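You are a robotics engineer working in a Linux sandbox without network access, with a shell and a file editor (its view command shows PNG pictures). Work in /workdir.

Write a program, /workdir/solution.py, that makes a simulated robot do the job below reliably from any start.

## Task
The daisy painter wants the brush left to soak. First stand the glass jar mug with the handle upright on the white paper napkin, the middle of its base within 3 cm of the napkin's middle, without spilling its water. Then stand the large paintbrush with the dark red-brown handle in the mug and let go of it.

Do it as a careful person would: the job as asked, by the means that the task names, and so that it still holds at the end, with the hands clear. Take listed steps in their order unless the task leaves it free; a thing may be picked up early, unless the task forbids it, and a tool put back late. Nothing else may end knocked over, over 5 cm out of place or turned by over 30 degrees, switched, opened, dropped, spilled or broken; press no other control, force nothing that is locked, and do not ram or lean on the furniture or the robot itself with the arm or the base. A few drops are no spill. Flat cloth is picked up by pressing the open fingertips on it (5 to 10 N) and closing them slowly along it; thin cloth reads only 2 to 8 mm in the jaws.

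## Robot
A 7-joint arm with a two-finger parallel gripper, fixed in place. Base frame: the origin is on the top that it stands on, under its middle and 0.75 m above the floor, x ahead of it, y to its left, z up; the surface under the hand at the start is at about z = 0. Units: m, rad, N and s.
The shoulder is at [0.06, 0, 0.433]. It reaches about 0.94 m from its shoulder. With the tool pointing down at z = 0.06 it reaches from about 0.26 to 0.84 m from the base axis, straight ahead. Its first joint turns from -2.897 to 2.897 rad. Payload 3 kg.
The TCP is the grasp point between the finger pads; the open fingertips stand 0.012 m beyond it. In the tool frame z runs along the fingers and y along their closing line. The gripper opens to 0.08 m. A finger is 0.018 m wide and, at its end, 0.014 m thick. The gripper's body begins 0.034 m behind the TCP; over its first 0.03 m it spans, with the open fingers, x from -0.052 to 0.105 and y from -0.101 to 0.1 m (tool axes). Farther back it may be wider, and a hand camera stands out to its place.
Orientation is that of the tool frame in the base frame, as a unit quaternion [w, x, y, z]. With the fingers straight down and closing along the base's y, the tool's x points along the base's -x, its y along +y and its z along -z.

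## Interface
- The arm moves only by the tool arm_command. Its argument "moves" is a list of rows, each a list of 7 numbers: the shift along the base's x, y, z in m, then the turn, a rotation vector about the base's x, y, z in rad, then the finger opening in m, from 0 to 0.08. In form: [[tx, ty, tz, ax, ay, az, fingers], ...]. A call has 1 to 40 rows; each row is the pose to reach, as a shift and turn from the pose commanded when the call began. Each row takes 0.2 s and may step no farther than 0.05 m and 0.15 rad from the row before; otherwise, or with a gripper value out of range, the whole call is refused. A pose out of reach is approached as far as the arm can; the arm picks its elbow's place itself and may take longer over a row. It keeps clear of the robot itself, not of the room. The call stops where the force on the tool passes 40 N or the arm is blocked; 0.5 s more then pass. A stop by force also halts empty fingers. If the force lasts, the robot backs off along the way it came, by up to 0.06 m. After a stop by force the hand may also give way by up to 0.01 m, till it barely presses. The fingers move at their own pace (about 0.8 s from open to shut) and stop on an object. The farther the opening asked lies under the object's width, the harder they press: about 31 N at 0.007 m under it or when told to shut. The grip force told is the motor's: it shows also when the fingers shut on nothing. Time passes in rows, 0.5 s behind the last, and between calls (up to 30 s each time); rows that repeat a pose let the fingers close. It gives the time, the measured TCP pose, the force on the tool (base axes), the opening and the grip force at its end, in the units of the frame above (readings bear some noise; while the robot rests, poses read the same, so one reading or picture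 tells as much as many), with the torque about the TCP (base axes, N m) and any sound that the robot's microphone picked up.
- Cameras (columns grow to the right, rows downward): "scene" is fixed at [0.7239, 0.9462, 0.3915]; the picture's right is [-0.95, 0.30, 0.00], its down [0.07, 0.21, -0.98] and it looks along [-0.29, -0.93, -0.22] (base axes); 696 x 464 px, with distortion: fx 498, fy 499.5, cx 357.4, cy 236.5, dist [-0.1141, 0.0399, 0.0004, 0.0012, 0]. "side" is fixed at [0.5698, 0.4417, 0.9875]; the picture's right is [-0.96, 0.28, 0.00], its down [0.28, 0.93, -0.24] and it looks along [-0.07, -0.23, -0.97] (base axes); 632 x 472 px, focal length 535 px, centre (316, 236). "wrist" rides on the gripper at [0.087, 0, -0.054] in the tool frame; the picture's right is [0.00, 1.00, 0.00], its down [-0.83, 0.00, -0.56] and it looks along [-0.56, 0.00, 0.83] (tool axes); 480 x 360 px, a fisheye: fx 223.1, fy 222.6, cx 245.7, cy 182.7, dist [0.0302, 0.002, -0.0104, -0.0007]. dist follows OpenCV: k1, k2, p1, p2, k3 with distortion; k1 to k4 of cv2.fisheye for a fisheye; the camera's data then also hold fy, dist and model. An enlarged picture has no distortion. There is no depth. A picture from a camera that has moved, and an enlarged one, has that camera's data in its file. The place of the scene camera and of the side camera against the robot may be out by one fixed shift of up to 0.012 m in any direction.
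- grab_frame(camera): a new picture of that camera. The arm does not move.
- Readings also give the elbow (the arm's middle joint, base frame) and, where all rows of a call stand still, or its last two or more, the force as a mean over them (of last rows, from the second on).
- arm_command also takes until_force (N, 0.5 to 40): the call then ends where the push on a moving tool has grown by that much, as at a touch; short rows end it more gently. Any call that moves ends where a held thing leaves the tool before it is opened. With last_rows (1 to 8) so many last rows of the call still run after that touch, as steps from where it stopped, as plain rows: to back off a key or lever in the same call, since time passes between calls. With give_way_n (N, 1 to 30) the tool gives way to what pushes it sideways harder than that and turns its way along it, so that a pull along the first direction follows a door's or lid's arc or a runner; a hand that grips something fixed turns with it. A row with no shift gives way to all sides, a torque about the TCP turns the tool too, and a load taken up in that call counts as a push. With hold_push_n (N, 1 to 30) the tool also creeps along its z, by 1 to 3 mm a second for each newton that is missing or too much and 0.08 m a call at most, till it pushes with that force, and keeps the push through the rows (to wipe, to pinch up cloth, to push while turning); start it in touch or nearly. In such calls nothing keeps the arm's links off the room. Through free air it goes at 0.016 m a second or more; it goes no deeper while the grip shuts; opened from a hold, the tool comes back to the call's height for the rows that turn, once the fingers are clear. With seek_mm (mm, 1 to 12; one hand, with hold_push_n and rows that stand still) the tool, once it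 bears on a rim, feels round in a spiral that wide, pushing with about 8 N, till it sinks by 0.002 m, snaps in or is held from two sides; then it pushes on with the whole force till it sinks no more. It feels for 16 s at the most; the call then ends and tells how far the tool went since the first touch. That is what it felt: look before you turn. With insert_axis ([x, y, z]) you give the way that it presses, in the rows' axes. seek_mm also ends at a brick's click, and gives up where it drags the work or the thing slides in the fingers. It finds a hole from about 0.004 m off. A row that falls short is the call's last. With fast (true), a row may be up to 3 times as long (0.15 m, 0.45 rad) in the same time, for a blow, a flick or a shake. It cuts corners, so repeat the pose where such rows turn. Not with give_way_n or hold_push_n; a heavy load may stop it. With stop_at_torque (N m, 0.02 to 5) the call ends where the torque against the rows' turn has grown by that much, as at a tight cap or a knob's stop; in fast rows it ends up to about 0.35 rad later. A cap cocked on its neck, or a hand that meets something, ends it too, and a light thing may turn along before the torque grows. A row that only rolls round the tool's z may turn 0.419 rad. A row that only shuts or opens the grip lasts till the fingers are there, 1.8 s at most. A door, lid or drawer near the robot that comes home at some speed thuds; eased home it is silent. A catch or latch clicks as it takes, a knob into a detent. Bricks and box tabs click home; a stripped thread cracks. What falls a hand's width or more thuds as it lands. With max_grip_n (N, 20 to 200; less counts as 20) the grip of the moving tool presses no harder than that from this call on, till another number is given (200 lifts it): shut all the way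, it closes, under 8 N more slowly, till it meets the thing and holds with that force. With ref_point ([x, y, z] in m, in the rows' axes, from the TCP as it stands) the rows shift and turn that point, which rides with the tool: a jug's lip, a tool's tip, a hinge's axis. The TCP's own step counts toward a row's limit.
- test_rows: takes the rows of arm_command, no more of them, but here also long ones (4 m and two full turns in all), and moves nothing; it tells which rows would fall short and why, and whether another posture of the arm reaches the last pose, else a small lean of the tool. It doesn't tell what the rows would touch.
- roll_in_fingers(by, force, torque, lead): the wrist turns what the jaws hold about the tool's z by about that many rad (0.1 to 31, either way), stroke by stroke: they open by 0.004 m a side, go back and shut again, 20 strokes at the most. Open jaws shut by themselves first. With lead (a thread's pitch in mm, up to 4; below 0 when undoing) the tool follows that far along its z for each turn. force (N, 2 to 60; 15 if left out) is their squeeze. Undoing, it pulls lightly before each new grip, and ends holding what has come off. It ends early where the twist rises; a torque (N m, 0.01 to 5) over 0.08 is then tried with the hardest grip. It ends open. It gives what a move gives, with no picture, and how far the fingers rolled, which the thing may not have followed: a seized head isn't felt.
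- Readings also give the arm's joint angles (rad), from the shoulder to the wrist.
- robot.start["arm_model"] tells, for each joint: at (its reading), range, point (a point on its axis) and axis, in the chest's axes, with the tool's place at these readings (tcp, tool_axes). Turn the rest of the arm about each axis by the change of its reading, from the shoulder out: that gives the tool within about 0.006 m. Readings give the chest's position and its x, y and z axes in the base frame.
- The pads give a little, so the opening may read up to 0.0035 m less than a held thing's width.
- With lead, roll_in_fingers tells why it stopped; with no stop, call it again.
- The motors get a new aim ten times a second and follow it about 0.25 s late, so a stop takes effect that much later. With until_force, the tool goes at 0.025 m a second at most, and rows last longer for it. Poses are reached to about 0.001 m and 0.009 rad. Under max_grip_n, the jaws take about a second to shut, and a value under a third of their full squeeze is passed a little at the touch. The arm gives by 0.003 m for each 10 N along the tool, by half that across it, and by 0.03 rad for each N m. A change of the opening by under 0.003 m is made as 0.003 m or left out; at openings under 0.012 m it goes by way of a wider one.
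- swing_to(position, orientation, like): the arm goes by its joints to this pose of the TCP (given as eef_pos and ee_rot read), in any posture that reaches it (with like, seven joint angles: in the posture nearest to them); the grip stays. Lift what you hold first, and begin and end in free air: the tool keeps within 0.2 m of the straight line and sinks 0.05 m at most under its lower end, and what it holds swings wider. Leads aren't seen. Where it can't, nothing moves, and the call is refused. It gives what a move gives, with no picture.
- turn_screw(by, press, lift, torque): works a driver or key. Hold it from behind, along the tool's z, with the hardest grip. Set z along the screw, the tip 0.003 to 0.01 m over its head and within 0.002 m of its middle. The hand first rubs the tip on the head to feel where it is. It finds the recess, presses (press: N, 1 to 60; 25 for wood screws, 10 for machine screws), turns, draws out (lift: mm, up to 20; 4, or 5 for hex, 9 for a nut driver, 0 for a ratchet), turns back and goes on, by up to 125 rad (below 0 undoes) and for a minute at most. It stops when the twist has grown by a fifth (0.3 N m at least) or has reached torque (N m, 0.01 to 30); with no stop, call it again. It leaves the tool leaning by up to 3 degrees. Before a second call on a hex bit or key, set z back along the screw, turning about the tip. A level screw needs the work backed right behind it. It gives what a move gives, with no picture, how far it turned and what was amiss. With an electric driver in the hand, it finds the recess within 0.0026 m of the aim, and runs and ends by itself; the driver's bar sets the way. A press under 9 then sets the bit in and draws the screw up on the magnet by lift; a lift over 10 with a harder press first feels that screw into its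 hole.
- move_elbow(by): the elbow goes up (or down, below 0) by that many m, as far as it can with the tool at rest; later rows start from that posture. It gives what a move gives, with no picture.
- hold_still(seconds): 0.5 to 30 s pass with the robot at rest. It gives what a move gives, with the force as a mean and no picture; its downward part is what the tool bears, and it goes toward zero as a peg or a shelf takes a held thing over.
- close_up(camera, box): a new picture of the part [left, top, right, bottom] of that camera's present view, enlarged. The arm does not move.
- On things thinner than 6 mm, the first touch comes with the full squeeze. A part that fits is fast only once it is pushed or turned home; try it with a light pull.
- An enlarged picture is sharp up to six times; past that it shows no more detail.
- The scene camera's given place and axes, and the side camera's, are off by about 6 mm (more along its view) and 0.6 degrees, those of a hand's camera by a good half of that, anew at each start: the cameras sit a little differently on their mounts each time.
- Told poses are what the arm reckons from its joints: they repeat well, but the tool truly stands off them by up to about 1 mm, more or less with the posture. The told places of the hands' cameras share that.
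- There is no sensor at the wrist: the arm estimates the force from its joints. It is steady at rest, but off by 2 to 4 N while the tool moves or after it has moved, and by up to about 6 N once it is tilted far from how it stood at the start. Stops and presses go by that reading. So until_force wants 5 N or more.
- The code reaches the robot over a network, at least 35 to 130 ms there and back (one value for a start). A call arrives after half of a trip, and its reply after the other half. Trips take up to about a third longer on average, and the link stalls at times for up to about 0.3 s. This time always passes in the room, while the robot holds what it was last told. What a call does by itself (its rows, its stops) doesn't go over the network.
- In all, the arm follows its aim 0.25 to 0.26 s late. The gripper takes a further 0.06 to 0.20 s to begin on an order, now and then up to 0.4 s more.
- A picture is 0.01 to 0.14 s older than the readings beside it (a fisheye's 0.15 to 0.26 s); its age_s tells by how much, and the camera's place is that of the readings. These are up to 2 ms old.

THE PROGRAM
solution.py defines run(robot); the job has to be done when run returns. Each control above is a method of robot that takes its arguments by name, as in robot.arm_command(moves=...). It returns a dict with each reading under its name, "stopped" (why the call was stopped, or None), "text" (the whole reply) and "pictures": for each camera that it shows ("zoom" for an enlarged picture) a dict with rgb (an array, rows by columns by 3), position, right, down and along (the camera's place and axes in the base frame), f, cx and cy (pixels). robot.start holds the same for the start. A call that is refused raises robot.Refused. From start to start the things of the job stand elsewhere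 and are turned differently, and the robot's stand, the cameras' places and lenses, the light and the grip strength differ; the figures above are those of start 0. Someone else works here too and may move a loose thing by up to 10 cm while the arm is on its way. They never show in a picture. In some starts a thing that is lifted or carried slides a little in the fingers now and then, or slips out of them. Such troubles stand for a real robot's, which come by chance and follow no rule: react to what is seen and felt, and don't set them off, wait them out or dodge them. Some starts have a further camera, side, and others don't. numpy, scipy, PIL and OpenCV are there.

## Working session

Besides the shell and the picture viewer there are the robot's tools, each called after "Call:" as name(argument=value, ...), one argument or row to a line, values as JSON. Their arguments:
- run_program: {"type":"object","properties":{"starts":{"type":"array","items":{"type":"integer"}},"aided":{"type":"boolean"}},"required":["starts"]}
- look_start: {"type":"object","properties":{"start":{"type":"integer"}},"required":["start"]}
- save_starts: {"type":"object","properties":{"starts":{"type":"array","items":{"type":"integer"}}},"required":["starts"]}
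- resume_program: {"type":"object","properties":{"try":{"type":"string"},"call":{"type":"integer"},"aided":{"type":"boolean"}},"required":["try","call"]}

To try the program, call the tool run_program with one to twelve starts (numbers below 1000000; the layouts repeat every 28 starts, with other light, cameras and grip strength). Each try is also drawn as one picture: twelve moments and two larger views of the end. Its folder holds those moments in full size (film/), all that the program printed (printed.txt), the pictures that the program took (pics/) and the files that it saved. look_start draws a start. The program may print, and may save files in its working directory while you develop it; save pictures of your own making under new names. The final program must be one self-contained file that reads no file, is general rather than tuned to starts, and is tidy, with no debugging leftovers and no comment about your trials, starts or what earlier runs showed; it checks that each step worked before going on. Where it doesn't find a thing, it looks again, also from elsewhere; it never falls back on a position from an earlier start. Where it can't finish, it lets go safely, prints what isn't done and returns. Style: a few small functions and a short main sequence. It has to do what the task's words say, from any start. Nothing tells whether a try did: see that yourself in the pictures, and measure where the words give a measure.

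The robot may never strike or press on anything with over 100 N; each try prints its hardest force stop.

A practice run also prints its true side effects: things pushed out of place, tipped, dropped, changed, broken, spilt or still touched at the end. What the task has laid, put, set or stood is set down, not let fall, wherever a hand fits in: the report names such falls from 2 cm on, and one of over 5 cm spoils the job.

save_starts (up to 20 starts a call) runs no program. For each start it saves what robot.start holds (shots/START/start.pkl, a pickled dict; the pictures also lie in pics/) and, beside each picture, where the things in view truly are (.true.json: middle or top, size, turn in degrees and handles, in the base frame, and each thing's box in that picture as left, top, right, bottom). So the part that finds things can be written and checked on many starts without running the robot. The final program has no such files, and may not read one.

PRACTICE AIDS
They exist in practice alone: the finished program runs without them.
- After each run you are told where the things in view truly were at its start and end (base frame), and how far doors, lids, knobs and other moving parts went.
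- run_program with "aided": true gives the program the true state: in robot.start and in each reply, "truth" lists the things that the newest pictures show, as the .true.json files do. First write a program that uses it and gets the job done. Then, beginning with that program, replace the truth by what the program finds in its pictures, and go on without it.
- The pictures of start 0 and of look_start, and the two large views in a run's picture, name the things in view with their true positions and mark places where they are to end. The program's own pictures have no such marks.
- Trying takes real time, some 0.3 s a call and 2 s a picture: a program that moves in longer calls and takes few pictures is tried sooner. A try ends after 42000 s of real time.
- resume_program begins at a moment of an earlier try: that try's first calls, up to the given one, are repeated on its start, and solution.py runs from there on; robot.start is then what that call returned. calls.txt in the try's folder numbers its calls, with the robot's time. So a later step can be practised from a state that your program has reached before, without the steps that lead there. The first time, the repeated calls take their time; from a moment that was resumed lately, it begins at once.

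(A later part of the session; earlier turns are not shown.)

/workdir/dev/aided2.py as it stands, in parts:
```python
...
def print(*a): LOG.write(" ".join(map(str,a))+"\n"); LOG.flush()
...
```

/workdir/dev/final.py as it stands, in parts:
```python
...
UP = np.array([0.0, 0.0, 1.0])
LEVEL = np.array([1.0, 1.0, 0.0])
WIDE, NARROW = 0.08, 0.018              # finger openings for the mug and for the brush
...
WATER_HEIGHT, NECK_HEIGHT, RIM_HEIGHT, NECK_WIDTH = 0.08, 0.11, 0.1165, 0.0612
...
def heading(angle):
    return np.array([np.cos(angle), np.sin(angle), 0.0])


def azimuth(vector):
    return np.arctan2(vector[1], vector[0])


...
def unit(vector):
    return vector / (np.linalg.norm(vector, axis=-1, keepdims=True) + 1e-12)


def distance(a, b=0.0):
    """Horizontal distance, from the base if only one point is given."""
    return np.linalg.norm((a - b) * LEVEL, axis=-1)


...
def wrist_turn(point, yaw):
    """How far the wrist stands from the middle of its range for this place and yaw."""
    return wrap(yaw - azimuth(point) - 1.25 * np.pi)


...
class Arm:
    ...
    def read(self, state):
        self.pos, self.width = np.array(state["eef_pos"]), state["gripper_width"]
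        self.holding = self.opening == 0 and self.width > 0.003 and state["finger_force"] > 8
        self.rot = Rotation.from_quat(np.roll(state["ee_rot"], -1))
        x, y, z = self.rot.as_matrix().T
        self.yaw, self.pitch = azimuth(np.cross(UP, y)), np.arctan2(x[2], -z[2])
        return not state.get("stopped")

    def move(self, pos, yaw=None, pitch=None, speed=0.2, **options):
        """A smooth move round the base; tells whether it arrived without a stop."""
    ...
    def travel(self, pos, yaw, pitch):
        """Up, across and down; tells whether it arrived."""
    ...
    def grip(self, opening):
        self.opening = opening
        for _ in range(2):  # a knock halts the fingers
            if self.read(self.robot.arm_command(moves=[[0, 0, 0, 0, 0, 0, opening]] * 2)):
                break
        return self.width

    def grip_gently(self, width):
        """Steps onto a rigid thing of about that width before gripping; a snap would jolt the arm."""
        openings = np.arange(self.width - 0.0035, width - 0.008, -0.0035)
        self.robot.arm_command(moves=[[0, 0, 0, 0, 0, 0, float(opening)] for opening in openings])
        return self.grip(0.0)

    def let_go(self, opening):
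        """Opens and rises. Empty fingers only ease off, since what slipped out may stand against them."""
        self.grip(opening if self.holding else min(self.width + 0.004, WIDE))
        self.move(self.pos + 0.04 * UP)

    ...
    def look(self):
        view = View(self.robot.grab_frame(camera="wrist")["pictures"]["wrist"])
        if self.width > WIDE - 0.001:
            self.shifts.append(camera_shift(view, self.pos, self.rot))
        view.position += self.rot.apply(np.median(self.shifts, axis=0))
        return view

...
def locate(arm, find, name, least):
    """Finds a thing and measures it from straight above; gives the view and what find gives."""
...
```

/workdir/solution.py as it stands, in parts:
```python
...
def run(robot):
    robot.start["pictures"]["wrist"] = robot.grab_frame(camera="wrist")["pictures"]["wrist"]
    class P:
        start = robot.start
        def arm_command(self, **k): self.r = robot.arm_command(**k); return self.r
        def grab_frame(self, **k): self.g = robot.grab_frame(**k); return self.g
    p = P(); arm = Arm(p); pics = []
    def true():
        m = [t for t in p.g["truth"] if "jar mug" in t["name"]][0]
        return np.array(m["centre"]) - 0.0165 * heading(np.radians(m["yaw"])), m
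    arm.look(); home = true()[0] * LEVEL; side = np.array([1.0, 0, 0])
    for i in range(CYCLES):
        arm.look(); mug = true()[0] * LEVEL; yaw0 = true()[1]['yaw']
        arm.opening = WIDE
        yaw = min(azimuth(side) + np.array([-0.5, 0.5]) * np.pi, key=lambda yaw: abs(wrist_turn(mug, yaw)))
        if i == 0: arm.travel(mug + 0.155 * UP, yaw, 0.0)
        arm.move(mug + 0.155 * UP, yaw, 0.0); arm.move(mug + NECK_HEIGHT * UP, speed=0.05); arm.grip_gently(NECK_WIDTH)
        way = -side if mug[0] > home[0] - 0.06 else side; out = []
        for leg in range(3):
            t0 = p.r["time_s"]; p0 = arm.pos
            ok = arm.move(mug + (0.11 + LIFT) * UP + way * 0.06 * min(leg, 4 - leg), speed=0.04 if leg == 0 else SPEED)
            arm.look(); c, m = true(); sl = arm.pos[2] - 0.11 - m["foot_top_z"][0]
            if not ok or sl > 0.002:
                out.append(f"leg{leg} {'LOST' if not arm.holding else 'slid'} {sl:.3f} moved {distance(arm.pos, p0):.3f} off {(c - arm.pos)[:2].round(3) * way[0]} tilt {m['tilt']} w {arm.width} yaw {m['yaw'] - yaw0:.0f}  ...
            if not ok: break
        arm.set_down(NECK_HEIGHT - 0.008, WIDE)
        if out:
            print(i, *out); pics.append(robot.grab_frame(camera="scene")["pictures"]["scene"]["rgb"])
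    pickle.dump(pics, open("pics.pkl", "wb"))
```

View /workdir/dev/m.png

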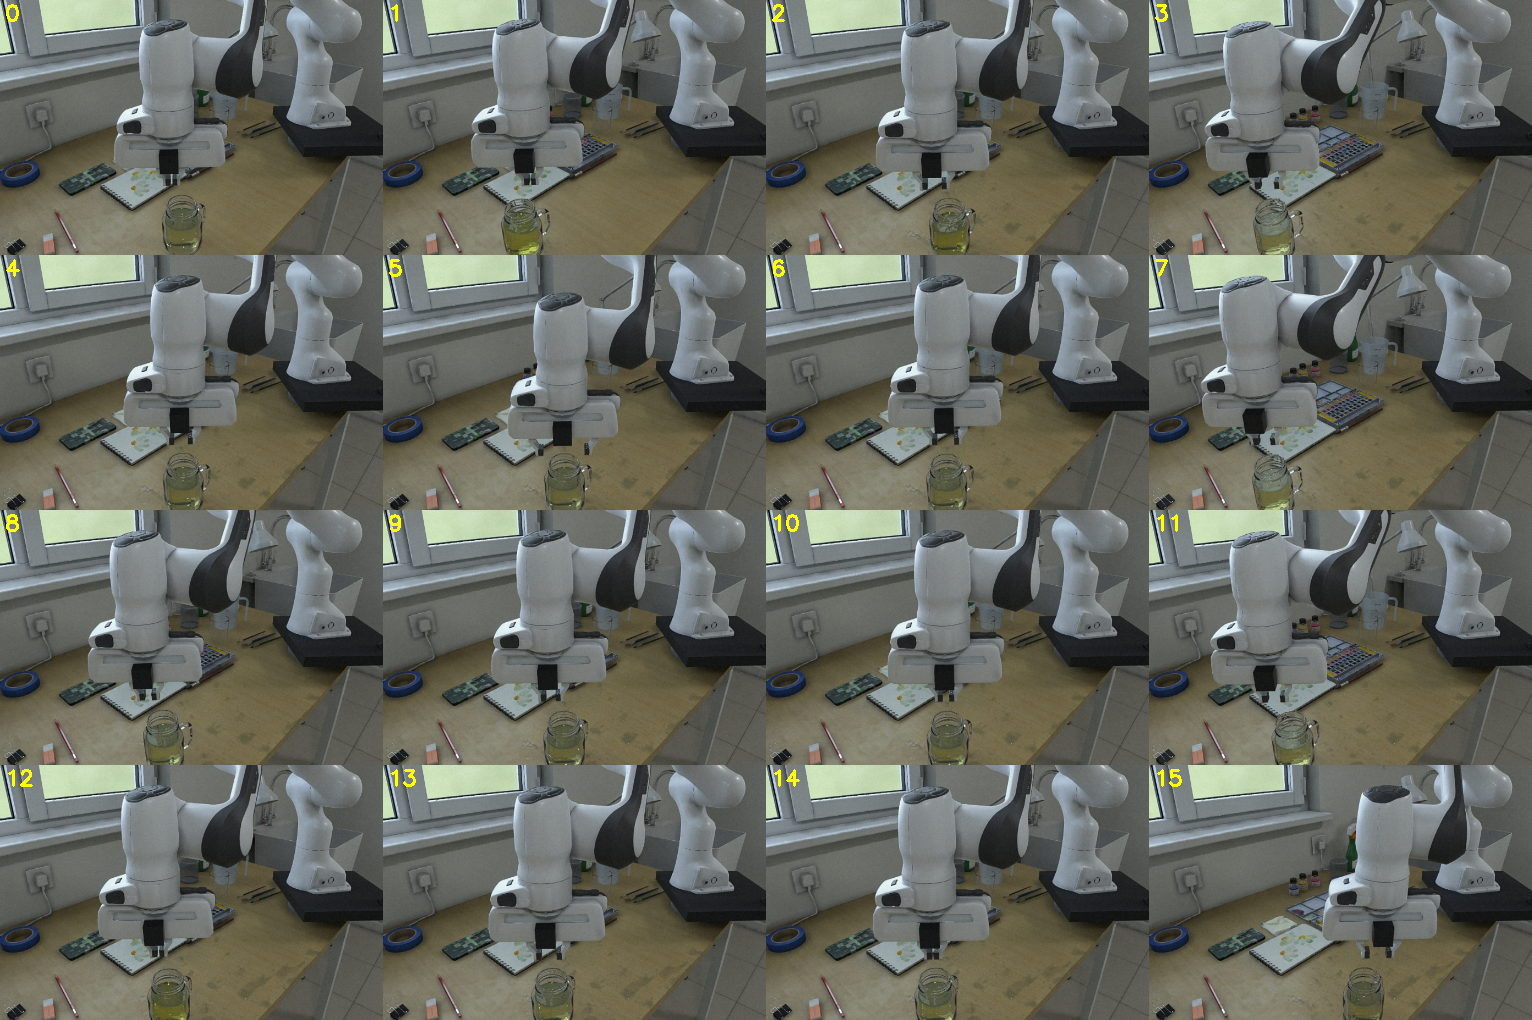

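```bash
cd /workdir; cat > dev/cycle_mug.py <<'E'

import pickle
LIFT, SPEED, CYCLES, ACROSS, OPEN = 0.010, 0.04, 24, False, 0.0
def run(robot):
    class P:
        start = robot.start
        def arm_command(self, **k):
            self.r = robot.arm_command(**k)
            if "passed its limit" in (self.r["stopped"] or ""): stops.append(stage[0])
            return self.r
        def grab_frame(self, **k): self.g = robot.grab_frame(**k); return self.g
    p = P(); stops = []; stage = ["a"]; arm = Arm(p); ev = []
    def true():
        m = [t for t in p.g["truth"] if "jar mug" in t["name"]][0]
        return np.array(m["centre"]) - 0.0165 * heading(np.radians(m["yaw"])), m
    _, napkin = locate(arm, find_napkin, "napkin", 0.55); _, home = locate(arm, find_mug, "mug", 0.45)
    side = unit(home - napkin); c, m = true()
    for i in range(CYCLES):
        mug = c * LEVEL; yaw0 = m["yaw"]; arm.opening = WIDE; stage[0] = "g"
        yaw = min(azimuth(side) + np.array([-0.5, 0.5]) * np.pi + ACROSS * np.pi / 2, key=lambda yaw: abs(wrist_turn(home, yaw)))
        if i == 0: arm.travel(mug + 0.155 * UP, yaw, 0.0)
        if distance(arm.pos, mug) > 0.003 or arm.width < 0.07: arm.move(mug + 0.155 * UP, yaw, 0.0); arm.grip(WIDE)
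        arm.move(mug + NECK_HEIGHT * UP, speed=0.08); arm.grip_gently(NECK_WIDTH)
        for leg in range(4):
            p0 = arm.pos; stage[0] = f"c{leg}"
            goal = mug if leg == 0 else home - 0.045 * side * (distance(arm.pos, home) < 0.022)
            ok = arm.move(goal + (0.11 + LIFT) * UP, speed=0.04 if leg == 0 else SPEED)
            if leg < 3 and ok and abs(p.r["gripper_width"] - w0 if leg else 0) < 0.0002 and leg: continue
            w0 = arm.width; arm.look(); c, m = true(); sl = arm.pos[2] - 0.11 - m["foot_top_z"][0]
            if not ok or sl > 0.004:
                ev.append(f"{leg}{'s' if arm.holding else 'L'}{sl*1000:.0f}/t{m['tilt']}/y{m['yaw'] - yaw0:.0f}"); break
        stage[0] = "d"
        if arm.holding: arm.move(arm.pos - (m["foot_top_z"][0] + 0.0005) * UP, speed=0.02)
        arm.let_go(WIDE); arm.look(); c, m = true()
    print(*ev, "stops", stops)
E
cat dev/final.py dev/cycle_mug.py > solution.py
```

```text
(no output)
```

Call:
run_program(
  starts=[112,113,86,71],
  aided=true,
)

```text
start 112: the program ran to its end; ended at 417 s after 317 calls; force stops 0; side effects: none; picture: runs/038_start112/film.png
truly, at the start (base frame, m): glass jar mug middle [0.57, 0.466, 0.059], turned -135.0 degrees; paper napkin middle [0.684, 0.112, 0.003], its own corners [[0.681, 0.175, 0.0], [0.68, 0.175, 0.001], [0.679, 0.17, 0.015], [0.685, 0.17, 0.012]], 24% lying open; large round paintbrush middle [0.417, 0.154, 0.005], turned 43.0 degrees; lid middle [0.665, -0.141, 0.063], turned -150.0 degrees; gamboge paint pan middle [0.481, 0.025, 0.007], turned -135.0 degrees; deep yellow paint pan middle [0.492, 0.036, 0.007], turned -135.0 degrees; yellow orange paint pan middle [0.466, 0.01, 0.007], turned -135.0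 degrees; mid yellow paint pan middle [0.507, 0.051, 0.007], turned -135.0 degrees; orange paint pan middle [0.454, -0.002, 0.007], turned -135.0 degrees; paint box lid middle [0.549, -0.032, 0.002], turned to 180.0 degrees (shut 0.0, open 180.0); lemon yellow paint pan middle [0.519, 0.063, 0.007], turned -135.0 degrees; madder paint pan middle [0.467, 0.039, 0.007], turned -135.0 degrees; carmine paint pan middle [0.478, 0.051, 0.007], turned -135.0 degrees; maroon paint pan middle [0.452, 0.024, 0.007], turned -134.0 degrees; crimson paint pan middle [0.493, 0.066, 0.007], turned -135.0 degrees; red orange paint pan middle [0.439, -0.017, 0.007], turned -136.0 degrees
truly, at the end (base frame, m): glass jar mug middle [0.582, 0.421, 0.059], turned -130.0 degrees; paper napkin middle [0.684, 0.112, 0.003], its own corners [[0.681, 0.175, 0.0], [0.68, 0.175, 0.001], [0.679, 0.17, 0.015], [0.685, 0.17, 0.012]], 24% lying open; large round paintbrush middle [0.417, 0.154, 0.005], turned 43.0 degrees; pencil middle [0.785, 0.431, 0.004], turned -53.0 degrees; daisy painting middle [0.619, 0.237, 0.011], its own corners [[0.636, 0.362, 0.011], [0.495, 0.212, 0.011], [0.602, 0.112, 0.011], [0.742, 0.262, 0.011]], 100% lying open; sketchbook middle [0.617, 0.235, 0.007], turned -133.0 degrees; eraser middle [0.802, 0.484, 0.006], turned -64.0 degrees; phone middle [0.792, 0.219, 0.005], turned -133.0 degrees; binder clip middle [0.886, 0.487, 0.005], turned -115.0 degrees; long sponge strip middle [0.523, 0.141, 0.007]; red ochre paint pan middle [0.49, 0.145, 0.007], turned -45.0 degrees; emerald paint pan middle [0.501, 0.133, 0.007], turned -45.0 degrees; deep violet paint pan middle [0.517, 0.118, 0.007], turned -134.0 degrees; burnt sienna paint pan middle [0.475, 0.13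, 0.007], turned -46.0 degrees; short sponge piece middle [0.554, 0.111, 0.007]; pan tray middle [0.481, 0.124, 0.007], turned -45.0 degrees
truly, parts that move: paint box lid turns from 0 (shut) to 180 (open) degrees: 180 at the start, 180 to 180 on the way, 180 at the end
0s9/t0/y1 2s10/t0/y2 0s9/t0/y1 1s14/t5/y0 2s12/t0/y0 2s11/t0/y0 stops []

start 113: the program ran to its end; ended at 471 s after 328 calls; force stops 0; side effects: none; picture: runs/038_start113/film.png
truly, at the start (base frame, m): glass jar mug middle [0.409, 0.401, 0.059], turned -135.0 degrees; paper napkin middle [0.613, 0.041, 0.003], its own corners [[0.61, 0.104, 0.0], [0.609, 0.104, 0.001], [0.609, 0.099, 0.015], [0.615, 0.099, 0.012]], 24% lying open; large round paintbrush middle [0.347, 0.084, 0.005], turned 43.0 degrees; daisy painting middle [0.548, 0.167, 0.011], its own corners [[0.565, 0.291, 0.011], [0.425, 0.141, 0.011], [0.531, 0.042, 0.011], [0.672, 0.192, 0.011]], 100% lying open; sketchbook middle [0.546, 0.165, 0.007], turned -133.0 degrees; long sponge strip middle [0.453, 0.07, 0.007]; red ochre paint pan middle [0.419, 0.074, 0.007], turned -45.0 degrees; emerald paint pan middle [0.431, 0.062, 0.007], turned -45.0 degrees; burnt sienna paint pan middle [0.405, 0.06, 0.007], turned -46.0 degrees; deep violet paint pan middle [0.446, 0.047, 0.007], turned -134.0 degrees; viridian paint pan middle [0.416, 0.048, 0.007], turned -45.0 degrees; pan tray middle [0.41, 0.054, 0.007], turned -45.0 degrees; short sponge piece middle [0.483, 0.04, 0.007]; violet paint pan middle [0.435, 0.036, 0.007], turned -135.0 degrees; scarlet paint pan middle [0.461, 0.033, 0.007], turned -135.0 degrees; raw sienna paint pan middle [0.39, 0.045, 0.007], turned -46.0 degrees
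truly, at the end (base frame, m): glass jar mug middle [0.408, 0.402, 0.059], turned -141.0 degrees; paper napkin middle [0.613, 0.041, 0.003], its own corners [[0.61, 0.104, 0.0], [0.609, 0.104, 0.001], [0.609, 0.099, 0.015], [0.615, 0.099, 0.012]], 24% lying open; large round paintbrush middle [0.347, 0.084, 0.005], turned 43.0 degrees; daisy painting middle [0.548, 0.167, 0.011], its own corners [[0.565, 0.291, 0.011], [0.425, 0.141, 0.011], [0.531, 0.042, 0.011], [0.672, 0.192, 0.011]], 100% lying open; sketchbook middle [0.546, 0.165, 0.007], turned -133.0 degrees; pencil middle [0.714, 0.361, 0.004], turned -53.0 degrees; eraser middle [0.732, 0.413, 0.006], turned -64.0 degrees; red ochre paint pan middle [0.419, 0.074, 0.007], turned -45.0 degrees; long sponge strip middle [0.453, 0.07, 0.007]; emerald paint pan middle [0.431, 0.062, 0.007], turned -45.0 degrees; burnt sienna paint pan middle [0.405, 0.06, 0.007], turned -46.0 degrees; pan tray middle [0.41, 0.054, 0.007], turned -45.0 degrees; viridian paint pan middle [0.416, 0.048, 0.007], turned -45.0 degrees; deep violet paint pan middle [0.446, 0.047, 0.007], turned -134.0 degrees; raw sienna paint pan middle [0.39, 0.045, 0.007], turned -46.0 degrees; violet paint pan middle [0.435, 0.036, 0.007], turned -135.0 degrees
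1s13/t7/y-1 1s13/t4/y0 3s13/t1/y1 1s14/t5/y0 3s10/t0/y0 stops []

start 86: the program ran to its end; ended at 421 s after 324 calls; force stops 2, the hardest at 40 N; side effects: none; picture: runs/038_start86/film.png
truly, at the start (base frame, m): glass jar mug middle [0.397, 0.067, 0.059], turned 0.0 degrees; paper napkin middle [0.437, 0.405, 0.003], its own corners [[0.395, 0.357, 0.0], [0.396, 0.357, 0.001], [0.4, 0.36, 0.015], [0.395, 0.365, 0.012]], 24% lying open; large round paintbrush middle [0.596, 0.186, 0.005], turned 178.0 degrees; red ochre paint pan middle [0.551, 0.244, 0.007], turned 90.0 degrees; daisy painting middle [0.395, 0.27, 0.011], its own corners [[0.294, 0.194, 0.011], [0.5, 0.2, 0.011], [0.495, 0.346, 0.011], [0.29, 0.339, 0.011]], 100% lying open; sketchbook middle [0.397, 0.27, 0.007], turned 2.0 degrees; burnt sienna paint pan middle [0.572, 0.244, 0.007], turned 89.0 degrees; emerald paint pan middle [0.551, 0.26, 0.007], turned 90.0 degrees; long sponge strip middle [0.53, 0.27, 0.007]; raw sienna paint pan middle [0.592, 0.244, 0.007], turned 89.0 degrees; pan tray middle [0.572, 0.252, 0.007], turned 90.0 degrees
truly, at the end (base frame, m): glass jar mug middle [0.398, 0.067, 0.059], turned 1.0 degrees; paper napkin middle [0.437, 0.405, 0.003], its own corners [[0.395, 0.357, 0.0], [0.396, 0.357, 0.001], [0.4, 0.36, 0.015], [0.395, 0.365, 0.012]], 24% lying open; large round paintbrush middle [0.596, 0.186, 0.005], turned 178.0 degrees; daisy painting middle [0.395, 0.27, 0.011], its own corners [[0.294, 0.194, 0.011], [0.5, 0.2, 0.011], [0.495, 0.346, 0.011], [0.29, 0.339, 0.011]], 100% lying open; sketchbook middle [0.397, 0.27, 0.007], turned 2.0 degrees; red ochre paint pan middle [0.551, 0.244, 0.007], turned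 90.0 degrees; long sponge strip middle [0.53, 0.27, 0.007]; emerald paint pan middle [0.551, 0.26, 0.007], turned 90.0 degrees; burnt sienna paint pan middle [0.572, 0.244, 0.007], turned 89.0 degrees; pan tray middle [0.572, 0.252, 0.007], turned 90.0 degrees; viridian paint pan middle [0.572, 0.26, 0.007], turned 90.0 degrees; deep violet paint pan middle [0.551, 0.282, 0.007], turned 1.0 degrees; raw sienna paint pan middle [0.592, 0.244, 0.007], turned 89.0 degrees; violet paint pan middle [0.567, 0.282, 0.007], turned 0.0 degrees; deep green paint pan middle [0.592, 0.26, 0.007], turned 90.0 degrees; short sponge piece middle [0.53, 0.313, 0.007]
3s11/t1/y1 0s10/t0/y0 1s13/t6/y1 1s12/t6/y0 1s12/t4/y1 0s9/t0/y0 stops ['d', 'g']

start 71: the program ran to its end; ended at 416 s after 322 calls; force stops 0; side effects: none; picture: runs/038_start71/film.png
truly, at the start (base frame, m): glass jar mug middle [0.548, 0.055, 0.059], turned 0.0 degrees; paper napkin middle [0.387, 0.405, 0.003], its own corners [[0.345, 0.357, 0.0], [0.346, 0.357, 0.001], [0.35, 0.36, 0.015], [0.345, 0.365, 0.012]], 24% lying open; large round paintbrush middle [0.546, 0.186, 0.005], turned 178.0 degrees; red ochre paint pan middle [0.501, 0.244, 0.007], turned 90.0 degrees; long sponge strip middle [0.48, 0.27, 0.007]; emerald paint pan middle [0.501, 0.26, 0.007], turned 90.0 degrees; burnt sienna paint pan middle [0.522, 0.244, 0.007], turned 89.0 degrees; daisy painting middle [0.345, 0.27, 0.011], its own corners [[0.244, 0.194, 0.011], [0.45, 0.2, 0.011], [0.445, 0.346, 0.011], [0.24, 0.339, 0.011]], 100% lying open; pan tray middle [0.522, 0.252, 0.007], turned 90.0 degrees; sketchbook middle [0.347, 0.27, 0.007], turned 2.0 degrees; viridian paint pan middle [0.522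, 0.26, 0.007], turned 90.0 degrees; raw sienna paint pan middle [0.542, 0.244, 0.007], turned 89.0 degrees; deep violet paint pan middle [0.501, 0.282, 0.007], turned 1.0 degrees; deep green paint pan middle [0.542, 0.26, 0.007], turned 90.0 degrees; violet paint pan middle [0.517, 0.282, 0.007], turned 0.0 degrees; raw umber paint pan middle [0.565, 0.244, 0.007], turned 90.0 degrees
truly, at the end (base frame, m): glass jar mug middle [0.531, 0.093, 0.059], turned -3.0 degrees; paper napkin middle [0.387, 0.405, 0.003], its own corners [[0.345, 0.357, 0.0], [0.346, 0.357, 0.001], [0.35, 0.36, 0.015], [0.345, 0.365, 0.012]], 24% lying open; large round paintbrush middle [0.546, 0.186, 0.005], turned 178.0 degrees; burnt sienna paint pan middle [0.522, 0.244, 0.007], turned 89.0 degrees; red ochre paint pan middle [0.501, 0.244, 0.007], turned 90.0 degrees; raw sienna paint pan middle [0.542, 0.244, 0.007], turned 89.0 degrees; raw umber paint pan middle [0.565, 0.244, 0.007], turned 90.0 degrees; pan tray middle [0.522, 0.252, 0.007], turned 90.0 degrees; burnt umber paint pan middle [0.585, 0.244, 0.007], turned 91.0 degrees; viridian paint pan middle [0.522, 0.26, 0.007], turned 90.0 degrees; emerald paint pan middle [0.501, 0.26, 0.007], turned 90.0 degrees; deep green paint pan middle [0.542, 0.26, 0.007], turned 90.0 degrees; sap green paint pan middle [0.565, 0.26, 0.007], turned 90.0 degrees; pan tray middle [0.585, 0.252, 0.007], turned 90.0 degrees; sepia paint pan middle [0.605, 0.244, 0.007], turned 91.0 degrees; long sponge strip middle [0.48, 0.27, 0.007]
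truly, parts that move: desk fan vanes turns from 0 (shut) to 180 (open) degrees: 0 at the start, 0 to 0 on the way, 0 at the end; desk fan speed dial turns from 0 (shut) to 120 (open) degrees: 0 at the start, 0 to 0 on the way, 0 at the end
3s10/t1/y0 0s10/t0/y0 0s10/t0/y0 1s14/t6/y-1 3s12/t3/y1 1s14/t6/y-3 3s11/t1/y0 0s10/t0/y0 stops []
```

```bash
cd /workdir; sed -i 's/^LIFT, SPEED, CYCLES, ACROSS, OPEN = .*/LIFT, SPEED, CYCLES, ACROSS, OPEN = 0.022, 0.012, 24, False, 0.0/' dev/cycle_mug.py; cat dev/final.py dev/cycle_mug.py > solution.py; grep -n "^LIFT" solution.py
```

```text
598:LIFT, SPEED, CYCLES, ACROSS, OPEN = 0.022, 0.012, 24, False, 0.0
```

Call:
run_program(
  starts=[112,113,86,71],
  aided=true,
)

```text
start 112: the program ran to its end; ended at 542 s after 309 calls; force stops 1, the hardest at 40 N; side effects: something was spilt; picture: runs/039_start112/film.png
truly, at the start (base frame, m): glass jar mug middle [0.57, 0.466, 0.059], turned -135.0 degrees; paper napkin middle [0.684, 0.112, 0.003], its own corners [[0.681, 0.175, 0.0], [0.68, 0.175, 0.001], [0.679, 0.17, 0.015], [0.685, 0.17, 0.012]], 24% lying open; large round paintbrush middle [0.417, 0.154, 0.005], turned 43.0 degrees; lid middle [0.665, -0.141, 0.063], turned -150.0 degrees; gamboge paint pan middle [0.481, 0.025, 0.007], turned -135.0 degrees; deep yellow paint pan middle [0.492, 0.036, 0.007], turned -135.0 degrees; yellow orange paint pan middle [0.466, 0.01, 0.007], turned -135.0 degrees; mid yellow paint pan middle [0.507, 0.051, 0.007], turned -135.0 degrees; orange paint pan middle [0.454, -0.002, 0.007], turned -135.0 degrees; paint box lid middle [0.549, -0.032, 0.002], turned to 180.0 degrees (shut 0.0, open 180.0); lemon yellow paint pan middle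 [0.519, 0.063, 0.007], turned -135.0 degrees; madder paint pan middle [0.467, 0.039, 0.007], turned -135.0 degrees; carmine paint pan middle [0.478, 0.051, 0.007], turned -135.0 degrees; maroon paint pan middle [0.452, 0.024, 0.007], turned -134.0 degrees; crimson paint pan middle [0.493, 0.066, 0.007], turned -135.0 degrees; red orange paint pan middle [0.439, -0.017, 0.007], turned -136.0 degrees
truly, at the end (base frame, m): glass jar mug middle [0.571, 0.465, 0.059], turned -135.0 degrees; paper napkin middle [0.684, 0.112, 0.003], its own corners [[0.681, 0.175, 0.0], [0.68, 0.175, 0.001], [0.679, 0.17, 0.015], [0.685, 0.17, 0.012]], 24% lying open; large round paintbrush middle [0.417, 0.154, 0.005], turned 43.0 degrees; pencil middle [0.785, 0.431, 0.004], turned -53.0 degrees; eraser middle [0.802, 0.484, 0.006], turned -64.0 degrees; daisy painting middle [0.619, 0.237, 0.011], its own corners [[0.636, 0.362, 0.011], [0.495, 0.212, 0.011], [0.602, 0.112, 0.011], [0.742, 0.262, 0.011]], 100% lying open; sketchbook middle [0.617, 0.235, 0.007], turned -133.0 degrees; binder clip middle [0.886, 0.487, 0.005], turned -115.0 degrees; phone middle [0.792, 0.219, 0.005], turned -133.0 degrees; long sponge strip middle [0.523, 0.141, 0.007]; red ochre paint pan middle [0.49, 0.145, 0.007], turned -45.0 degrees; emerald paint pan middle [0.501, 0.133, 0.007], turned -45.0 degrees; ruler middle [0.898, 0.637, 0.002], turned -132.0 degrees; burnt sienna paint pan middle [0.475, 0.13, 0.007], turned -46.0 degrees; deep violet paint pan middle [0.517, 0.118, 0.007], turned -134.0 degrees; short sponge piece middle [0.554, 0.111, 0.007]
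truly, parts that move: paint box lid turns from 0 (shut) to 180 (open) degrees: 180 at the start, 180 to 180 on the way, 180 at the end
1L22/t0/y1 0L21/t0/y-1 0L22/t0/y-4 1L24/t0/y8 0L21/t0/y0 0L22/t0/y-1 0L21/t0/y0 0L21/t0/y-1 stops ['c1']

start 113: the program ran to its end; ended at 616 s after 315 calls; force stops 1, the hardest at 40 N; side effects: something was spilt; picture: runs/039_start113/film.png
truly, at the start (base frame, m): glass jar mug middle [0.409, 0.401, 0.059], turned -135.0 degrees; paper napkin middle [0.613, 0.041, 0.003], its own corners [[0.61, 0.104, 0.0], [0.609, 0.104, 0.001], [0.609, 0.099, 0.015], [0.615, 0.099, 0.012]], 24% lying open; large round paintbrush middle [0.347, 0.084, 0.005], turned 43.0 degrees; daisy painting middle [0.548, 0.167, 0.011], its own corners [[0.565, 0.291, 0.011], [0.425, 0.141, 0.011], [0.531, 0.042, 0.011], [0.672, 0.192, 0.011]], 100% lying open; sketchbook middle [0.546, 0.165, 0.007], turned -133.0 degrees; long sponge strip middle [0.453, 0.07, 0.007]; red ochre paint pan middle [0.419, 0.074, 0.007], turned -45.0 degrees; emerald paint pan middle [0.431, 0.062, 0.007], turned -45.0 degrees; burnt sienna paint pan middle [0.405, 0.06, 0.007], turned -46.0 degrees; deep violet paint pan middle [0.446, 0.047, 0.007], turned -134.0 degrees; viridian paint pan middle [0.416, 0.048, 0.007], turned -45.0 degrees; pan tray middle [0.41, 0.054, 0.007], turned -45.0 degrees; short sponge piece middle [0.483, 0.04, 0.007]; violet paint pan middle [0.435, 0.036, 0.007], turned -135.0 degrees; scarlet paint pan middle [0.461, 0.033, 0.007], turned -135.0 degrees; raw sienna paint pan middle [0.39, 0.045, 0.007], turned -46.0 degrees
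truly, at the end (base frame, m): glass jar mug middle [0.41, 0.402, 0.059], turned -140.0 degrees; paper napkin middle [0.613, 0.041, 0.003], its own corners [[0.61, 0.104, 0.0], [0.609, 0.104, 0.001], [0.609, 0.099, 0.015], [0.615, 0.099, 0.012]], 24% lying open; large round paintbrush middle [0.347, 0.084, 0.005], turned 43.0 degrees; daisy painting middle [0.548, 0.167, 0.011], its own corners [[0.565, 0.291, 0.011], [0.425, 0.141, 0.011], [0.531, 0.042, 0.011], [0.672, 0.192, 0.011]], 100% lying open; sketchbook middle [0.546, 0.165, 0.007], turned -133.0 degrees; pencil middle [0.714, 0.361, 0.004], turned -53.0 degrees; eraser middle [0.732, 0.413, 0.006], turned -64.0 degrees; red ochre paint pan middle [0.419, 0.074, 0.007], turned -45.0 degrees; long sponge strip middle [0.453, 0.07, 0.007]; emerald paint pan middle [0.431, 0.062, 0.007], turned -45.0 degrees; burnt sienna paint pan middle [0.405, 0.06, 0.007], turned -46.0 degrees; pan tray middle [0.41, 0.054, 0.007], turned -45.0 degrees; viridian paint pan middle [0.416, 0.048, 0.007], turned -45.0 degrees; deep violet paint pan middle [0.446, 0.047, 0.007], turned -134.0 degrees; raw sienna paint pan middle [0.39, 0.045, 0.007], turned -46.0 degrees; violet paint pan middle [0.435, 0.036, 0.007], turned -135.0 degrees
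1L22/t0/y6 1L22/t0/y0 1L27/t0/y-2 0s18/t0/y1 0s18/t5/y-20 0s21/t1/y-1 stops ['c1']

start 86: the program ran to its end; ended at 609 s after 321 calls; force stops 3, the hardest at 44 N; side effects: none; picture: runs/039_start86/film.png
truly, at the start (base frame, m): glass jar mug middle [0.397, 0.067, 0.059], turned 0.0 degrees; paper napkin middle [0.437, 0.405, 0.003], its own corners [[0.395, 0.357, 0.0], [0.396, 0.357, 0.001], [0.4, 0.36, 0.015], [0.395, 0.365, 0.012]], 24% lying open; large round paintbrush middle [0.596, 0.186, 0.005], turned 178.0 degrees; red ochre paint pan middle [0.551, 0.244, 0.007], turned 90.0 degrees; daisy painting middle [0.395, 0.27, 0.011], its own corners [[0.294, 0.194, 0.011], [0.5, 0.2, 0.011], [0.495, 0.346, 0.011], [0.29, 0.339, 0.011]], 100% lying open; sketchbook middle [0.397, 0.27, 0.007], turned 2.0 degrees; burnt sienna paint pan middle [0.572, 0.244, 0.007], turned 89.0 degrees; emerald paint pan middle [0.551, 0.26, 0.007], turned 90.0 degrees; long sponge strip middle [0.53, 0.27, 0.007]; raw sienna paint pan middle [0.592, 0.244, 0.007], turned 89.0 degrees; pan tray middle [0.572, 0.252, 0.007], turned 90.0 degrees
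truly, at the end (base frame, m): glass jar mug middle [0.399, 0.066, 0.059], turned -6.0 degrees; paper napkin middle [0.437, 0.405, 0.003], its own corners [[0.395, 0.357, 0.0], [0.396, 0.357, 0.001], [0.4, 0.36, 0.015], [0.395, 0.365, 0.012]], 24% lying open; large round paintbrush middle [0.596, 0.186, 0.005], turned 178.0 degrees; daisy painting middle [0.395, 0.27, 0.011], its own corners [[0.294, 0.194, 0.011], [0.5, 0.2, 0.011], [0.495, 0.346, 0.011], [0.29, 0.339, 0.011]], 100% lying open; sketchbook middle [0.397, 0.27, 0.007], turned 2.0 degrees; red ochre paint pan middle [0.551, 0.244, 0.007], turned 90.0 degrees; long sponge strip middle [0.53, 0.27, 0.007]; emerald paint pan middle [0.551, 0.26, 0.007], turned 90.0 degrees; burnt sienna paint pan middle [0.572, 0.244, 0.007], turned 89.0 degrees; pan tray middle [0.572, 0.252, 0.007], turned 90.0 degrees; viridian paint pan middle [0.572, 0.26, 0.007], turned 90.0 degrees; deep violet paint pan middle [0.551, 0.282, 0.007], turned 1.0 degrees; raw sienna paint pan middle [0.592, 0.244, 0.007], turned 89.0 degrees; violet paint pan middle [0.567, 0.282, 0.007], turned 0.0 degrees; deep green paint pan middle [0.592, 0.26, 0.007], turned 90.0 degrees; short sponge piece middle [0.53, 0.313, 0.007]
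0s17/t1/y0 0s16/t3/y-9 0L22/t0/y0 stops ['d', 'd', 'd']

start 71: the program ran to its end; ended at 574 s after 318 calls; force stops 0; side effects: spilled 4 ml or g; something was spilt; picture: runs/039_start71/film.png
truly, at the start (base frame, m): glass jar mug middle [0.548, 0.055, 0.059], turned 0.0 degrees; paper napkin middle [0.387, 0.405, 0.003], its own corners [[0.345, 0.357, 0.0], [0.346, 0.357, 0.001], [0.35, 0.36, 0.015], [0.345, 0.365, 0.012]], 24% lying open; large round paintbrush middle [0.546, 0.186, 0.005], turned 178.0 degrees; red ochre paint pan middle [0.501, 0.244, 0.007], turned 90.0 degrees; long sponge strip middle [0.48, 0.27, 0.007]; emerald paint pan middle [0.501, 0.26, 0.007], turned 90.0 degrees; burnt sienna paint pan middle [0.522, 0.244, 0.007], turned 89.0 degrees; daisy painting middle [0.345, 0.27, 0.011], its own corners [[0.244, 0.194, 0.011], [0.45, 0.2, 0.011], [0.445, 0.346, 0.011], [0.24, 0.339, 0.011]], 100% lying open; pan tray middle [0.522, 0.252, 0.007], turned 90.0 degrees; sketchbook middle [0.347, 0.27, 0.007], turned 2.0 degrees; viridian paint pan middle [0.522, 0.26, 0.007], turned 90.0 degrees; raw sienna paint pan middle [0.542, 0.244, 0.007], turned 89.0 degrees; deep violet paint pan middle [0.501, 0.282, 0.007], turned 1.0 degrees; deep green paint pan middle [0.542, 0.26, 0.007], turned 90.0 degrees; violet paint pan middle [0.517, 0.282, 0.007], turned 0.0 degrees; raw umber paint pan middle [0.565, 0.244, 0.007], turned 90.0 degrees
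truly, at the end (base frame, m): glass jar mug middle [0.55, 0.058, 0.059], turned 11.0 degrees; paper napkin middle [0.387, 0.405, 0.003], its own corners [[0.345, 0.357, 0.0], [0.346, 0.357, 0.001], [0.35, 0.36, 0.015], [0.345, 0.365, 0.012]], 24% lying open; large round paintbrush middle [0.546, 0.186, 0.005], turned 178.0 degrees; raw sienna paint pan middle [0.542, 0.244, 0.007], turned 89.0 degrees; burnt sienna paint pan middle [0.522, 0.244, 0.007], turned 89.0 degrees; raw umber paint pan middle [0.565, 0.244, 0.007], turned 90.0 degrees; red ochre paint pan middle [0.501, 0.244, 0.007], turned 90.0 degrees; burnt umber paint pan middle [0.585, 0.244, 0.007], turned 91.0 degrees; pan tray middle [0.522, 0.252, 0.007], turned 90.0 degrees; sepia paint pan middle [0.605, 0.244, 0.007], turned 91.0 degrees; pan tray middle [0.585, 0.252, 0.007], turned 90.0 degrees; deep green paint pan middle [0.542, 0.26, 0.007], turned 90.0 degrees; viridian paint pan middle [0.522, 0.26, 0.007], turned 90.0 degrees; sap green paint pan middle [0.565, 0.26, 0.007], turned 90.0 degrees; emerald paint pan middle [0.501, 0.26, 0.007], turned 90.0 degrees; warm black paint pan middle [0.628, 0.244, 0.007], turned 91.0 degrees
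truly, parts that move: desk fan vanes turns from 0 (shut) to 180 (open) degrees: 0 at the start, 0 to 0 on the way, 0 at the end; desk fan speed dial turns from 0 (shut) to 120 (open) degrees: 0 at the start, 0 to 0 on the way, 0 at the end
1L22/t0/y-2 0L22/t0/y0 0L22/t0/y0 1L22/t0/y0 1s15/t2/y14 0s16/t2/y0 stops []
```

```bash
cd /workdir; python3 - <<'E'
s=open('dev/final.py').read()
s=s.replace('''self.holding = self.opening == 0 and self.width > 0.003 and state["finger_force"] > 8''','''self.holding = self.width > self.opening + 0.003 and state["finger_force"] > 8''')
open('dev/final.py','w').write(s)
s=open('dev/cycle_mug.py').read()
s=s.replace("0.022, 0.012, 24, False, 0.0","0.022, 0.04, 30, False, 0.056")
s=s.replace("arm.grip_gently(NECK_WIDTH)\n","p.arm_command(moves=[[0] * 6 + [float(o)] for o in np.linspace(WIDE, OPEN, 8)[1:]]); arm.grip(OPEN); ff = p.r['finger_force']\n")
s=s.replace("for leg in range(4):","for leg in range(3):").replace("if leg < 3 and ok","if leg < 2 and ok")
s=s.replace('print(*ev,','print(ff, *ev,')
open('dev/cycle_mug.py','w').write(s)
E
cat dev/final.py dev/cycle_mug.py > solution.py; grep -n "^LIFT" solution.py
```

```text
598:LIFT, SPEED, CYCLES, ACROSS, OPEN = 0.022, 0.04, 30, False, 0.056
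```

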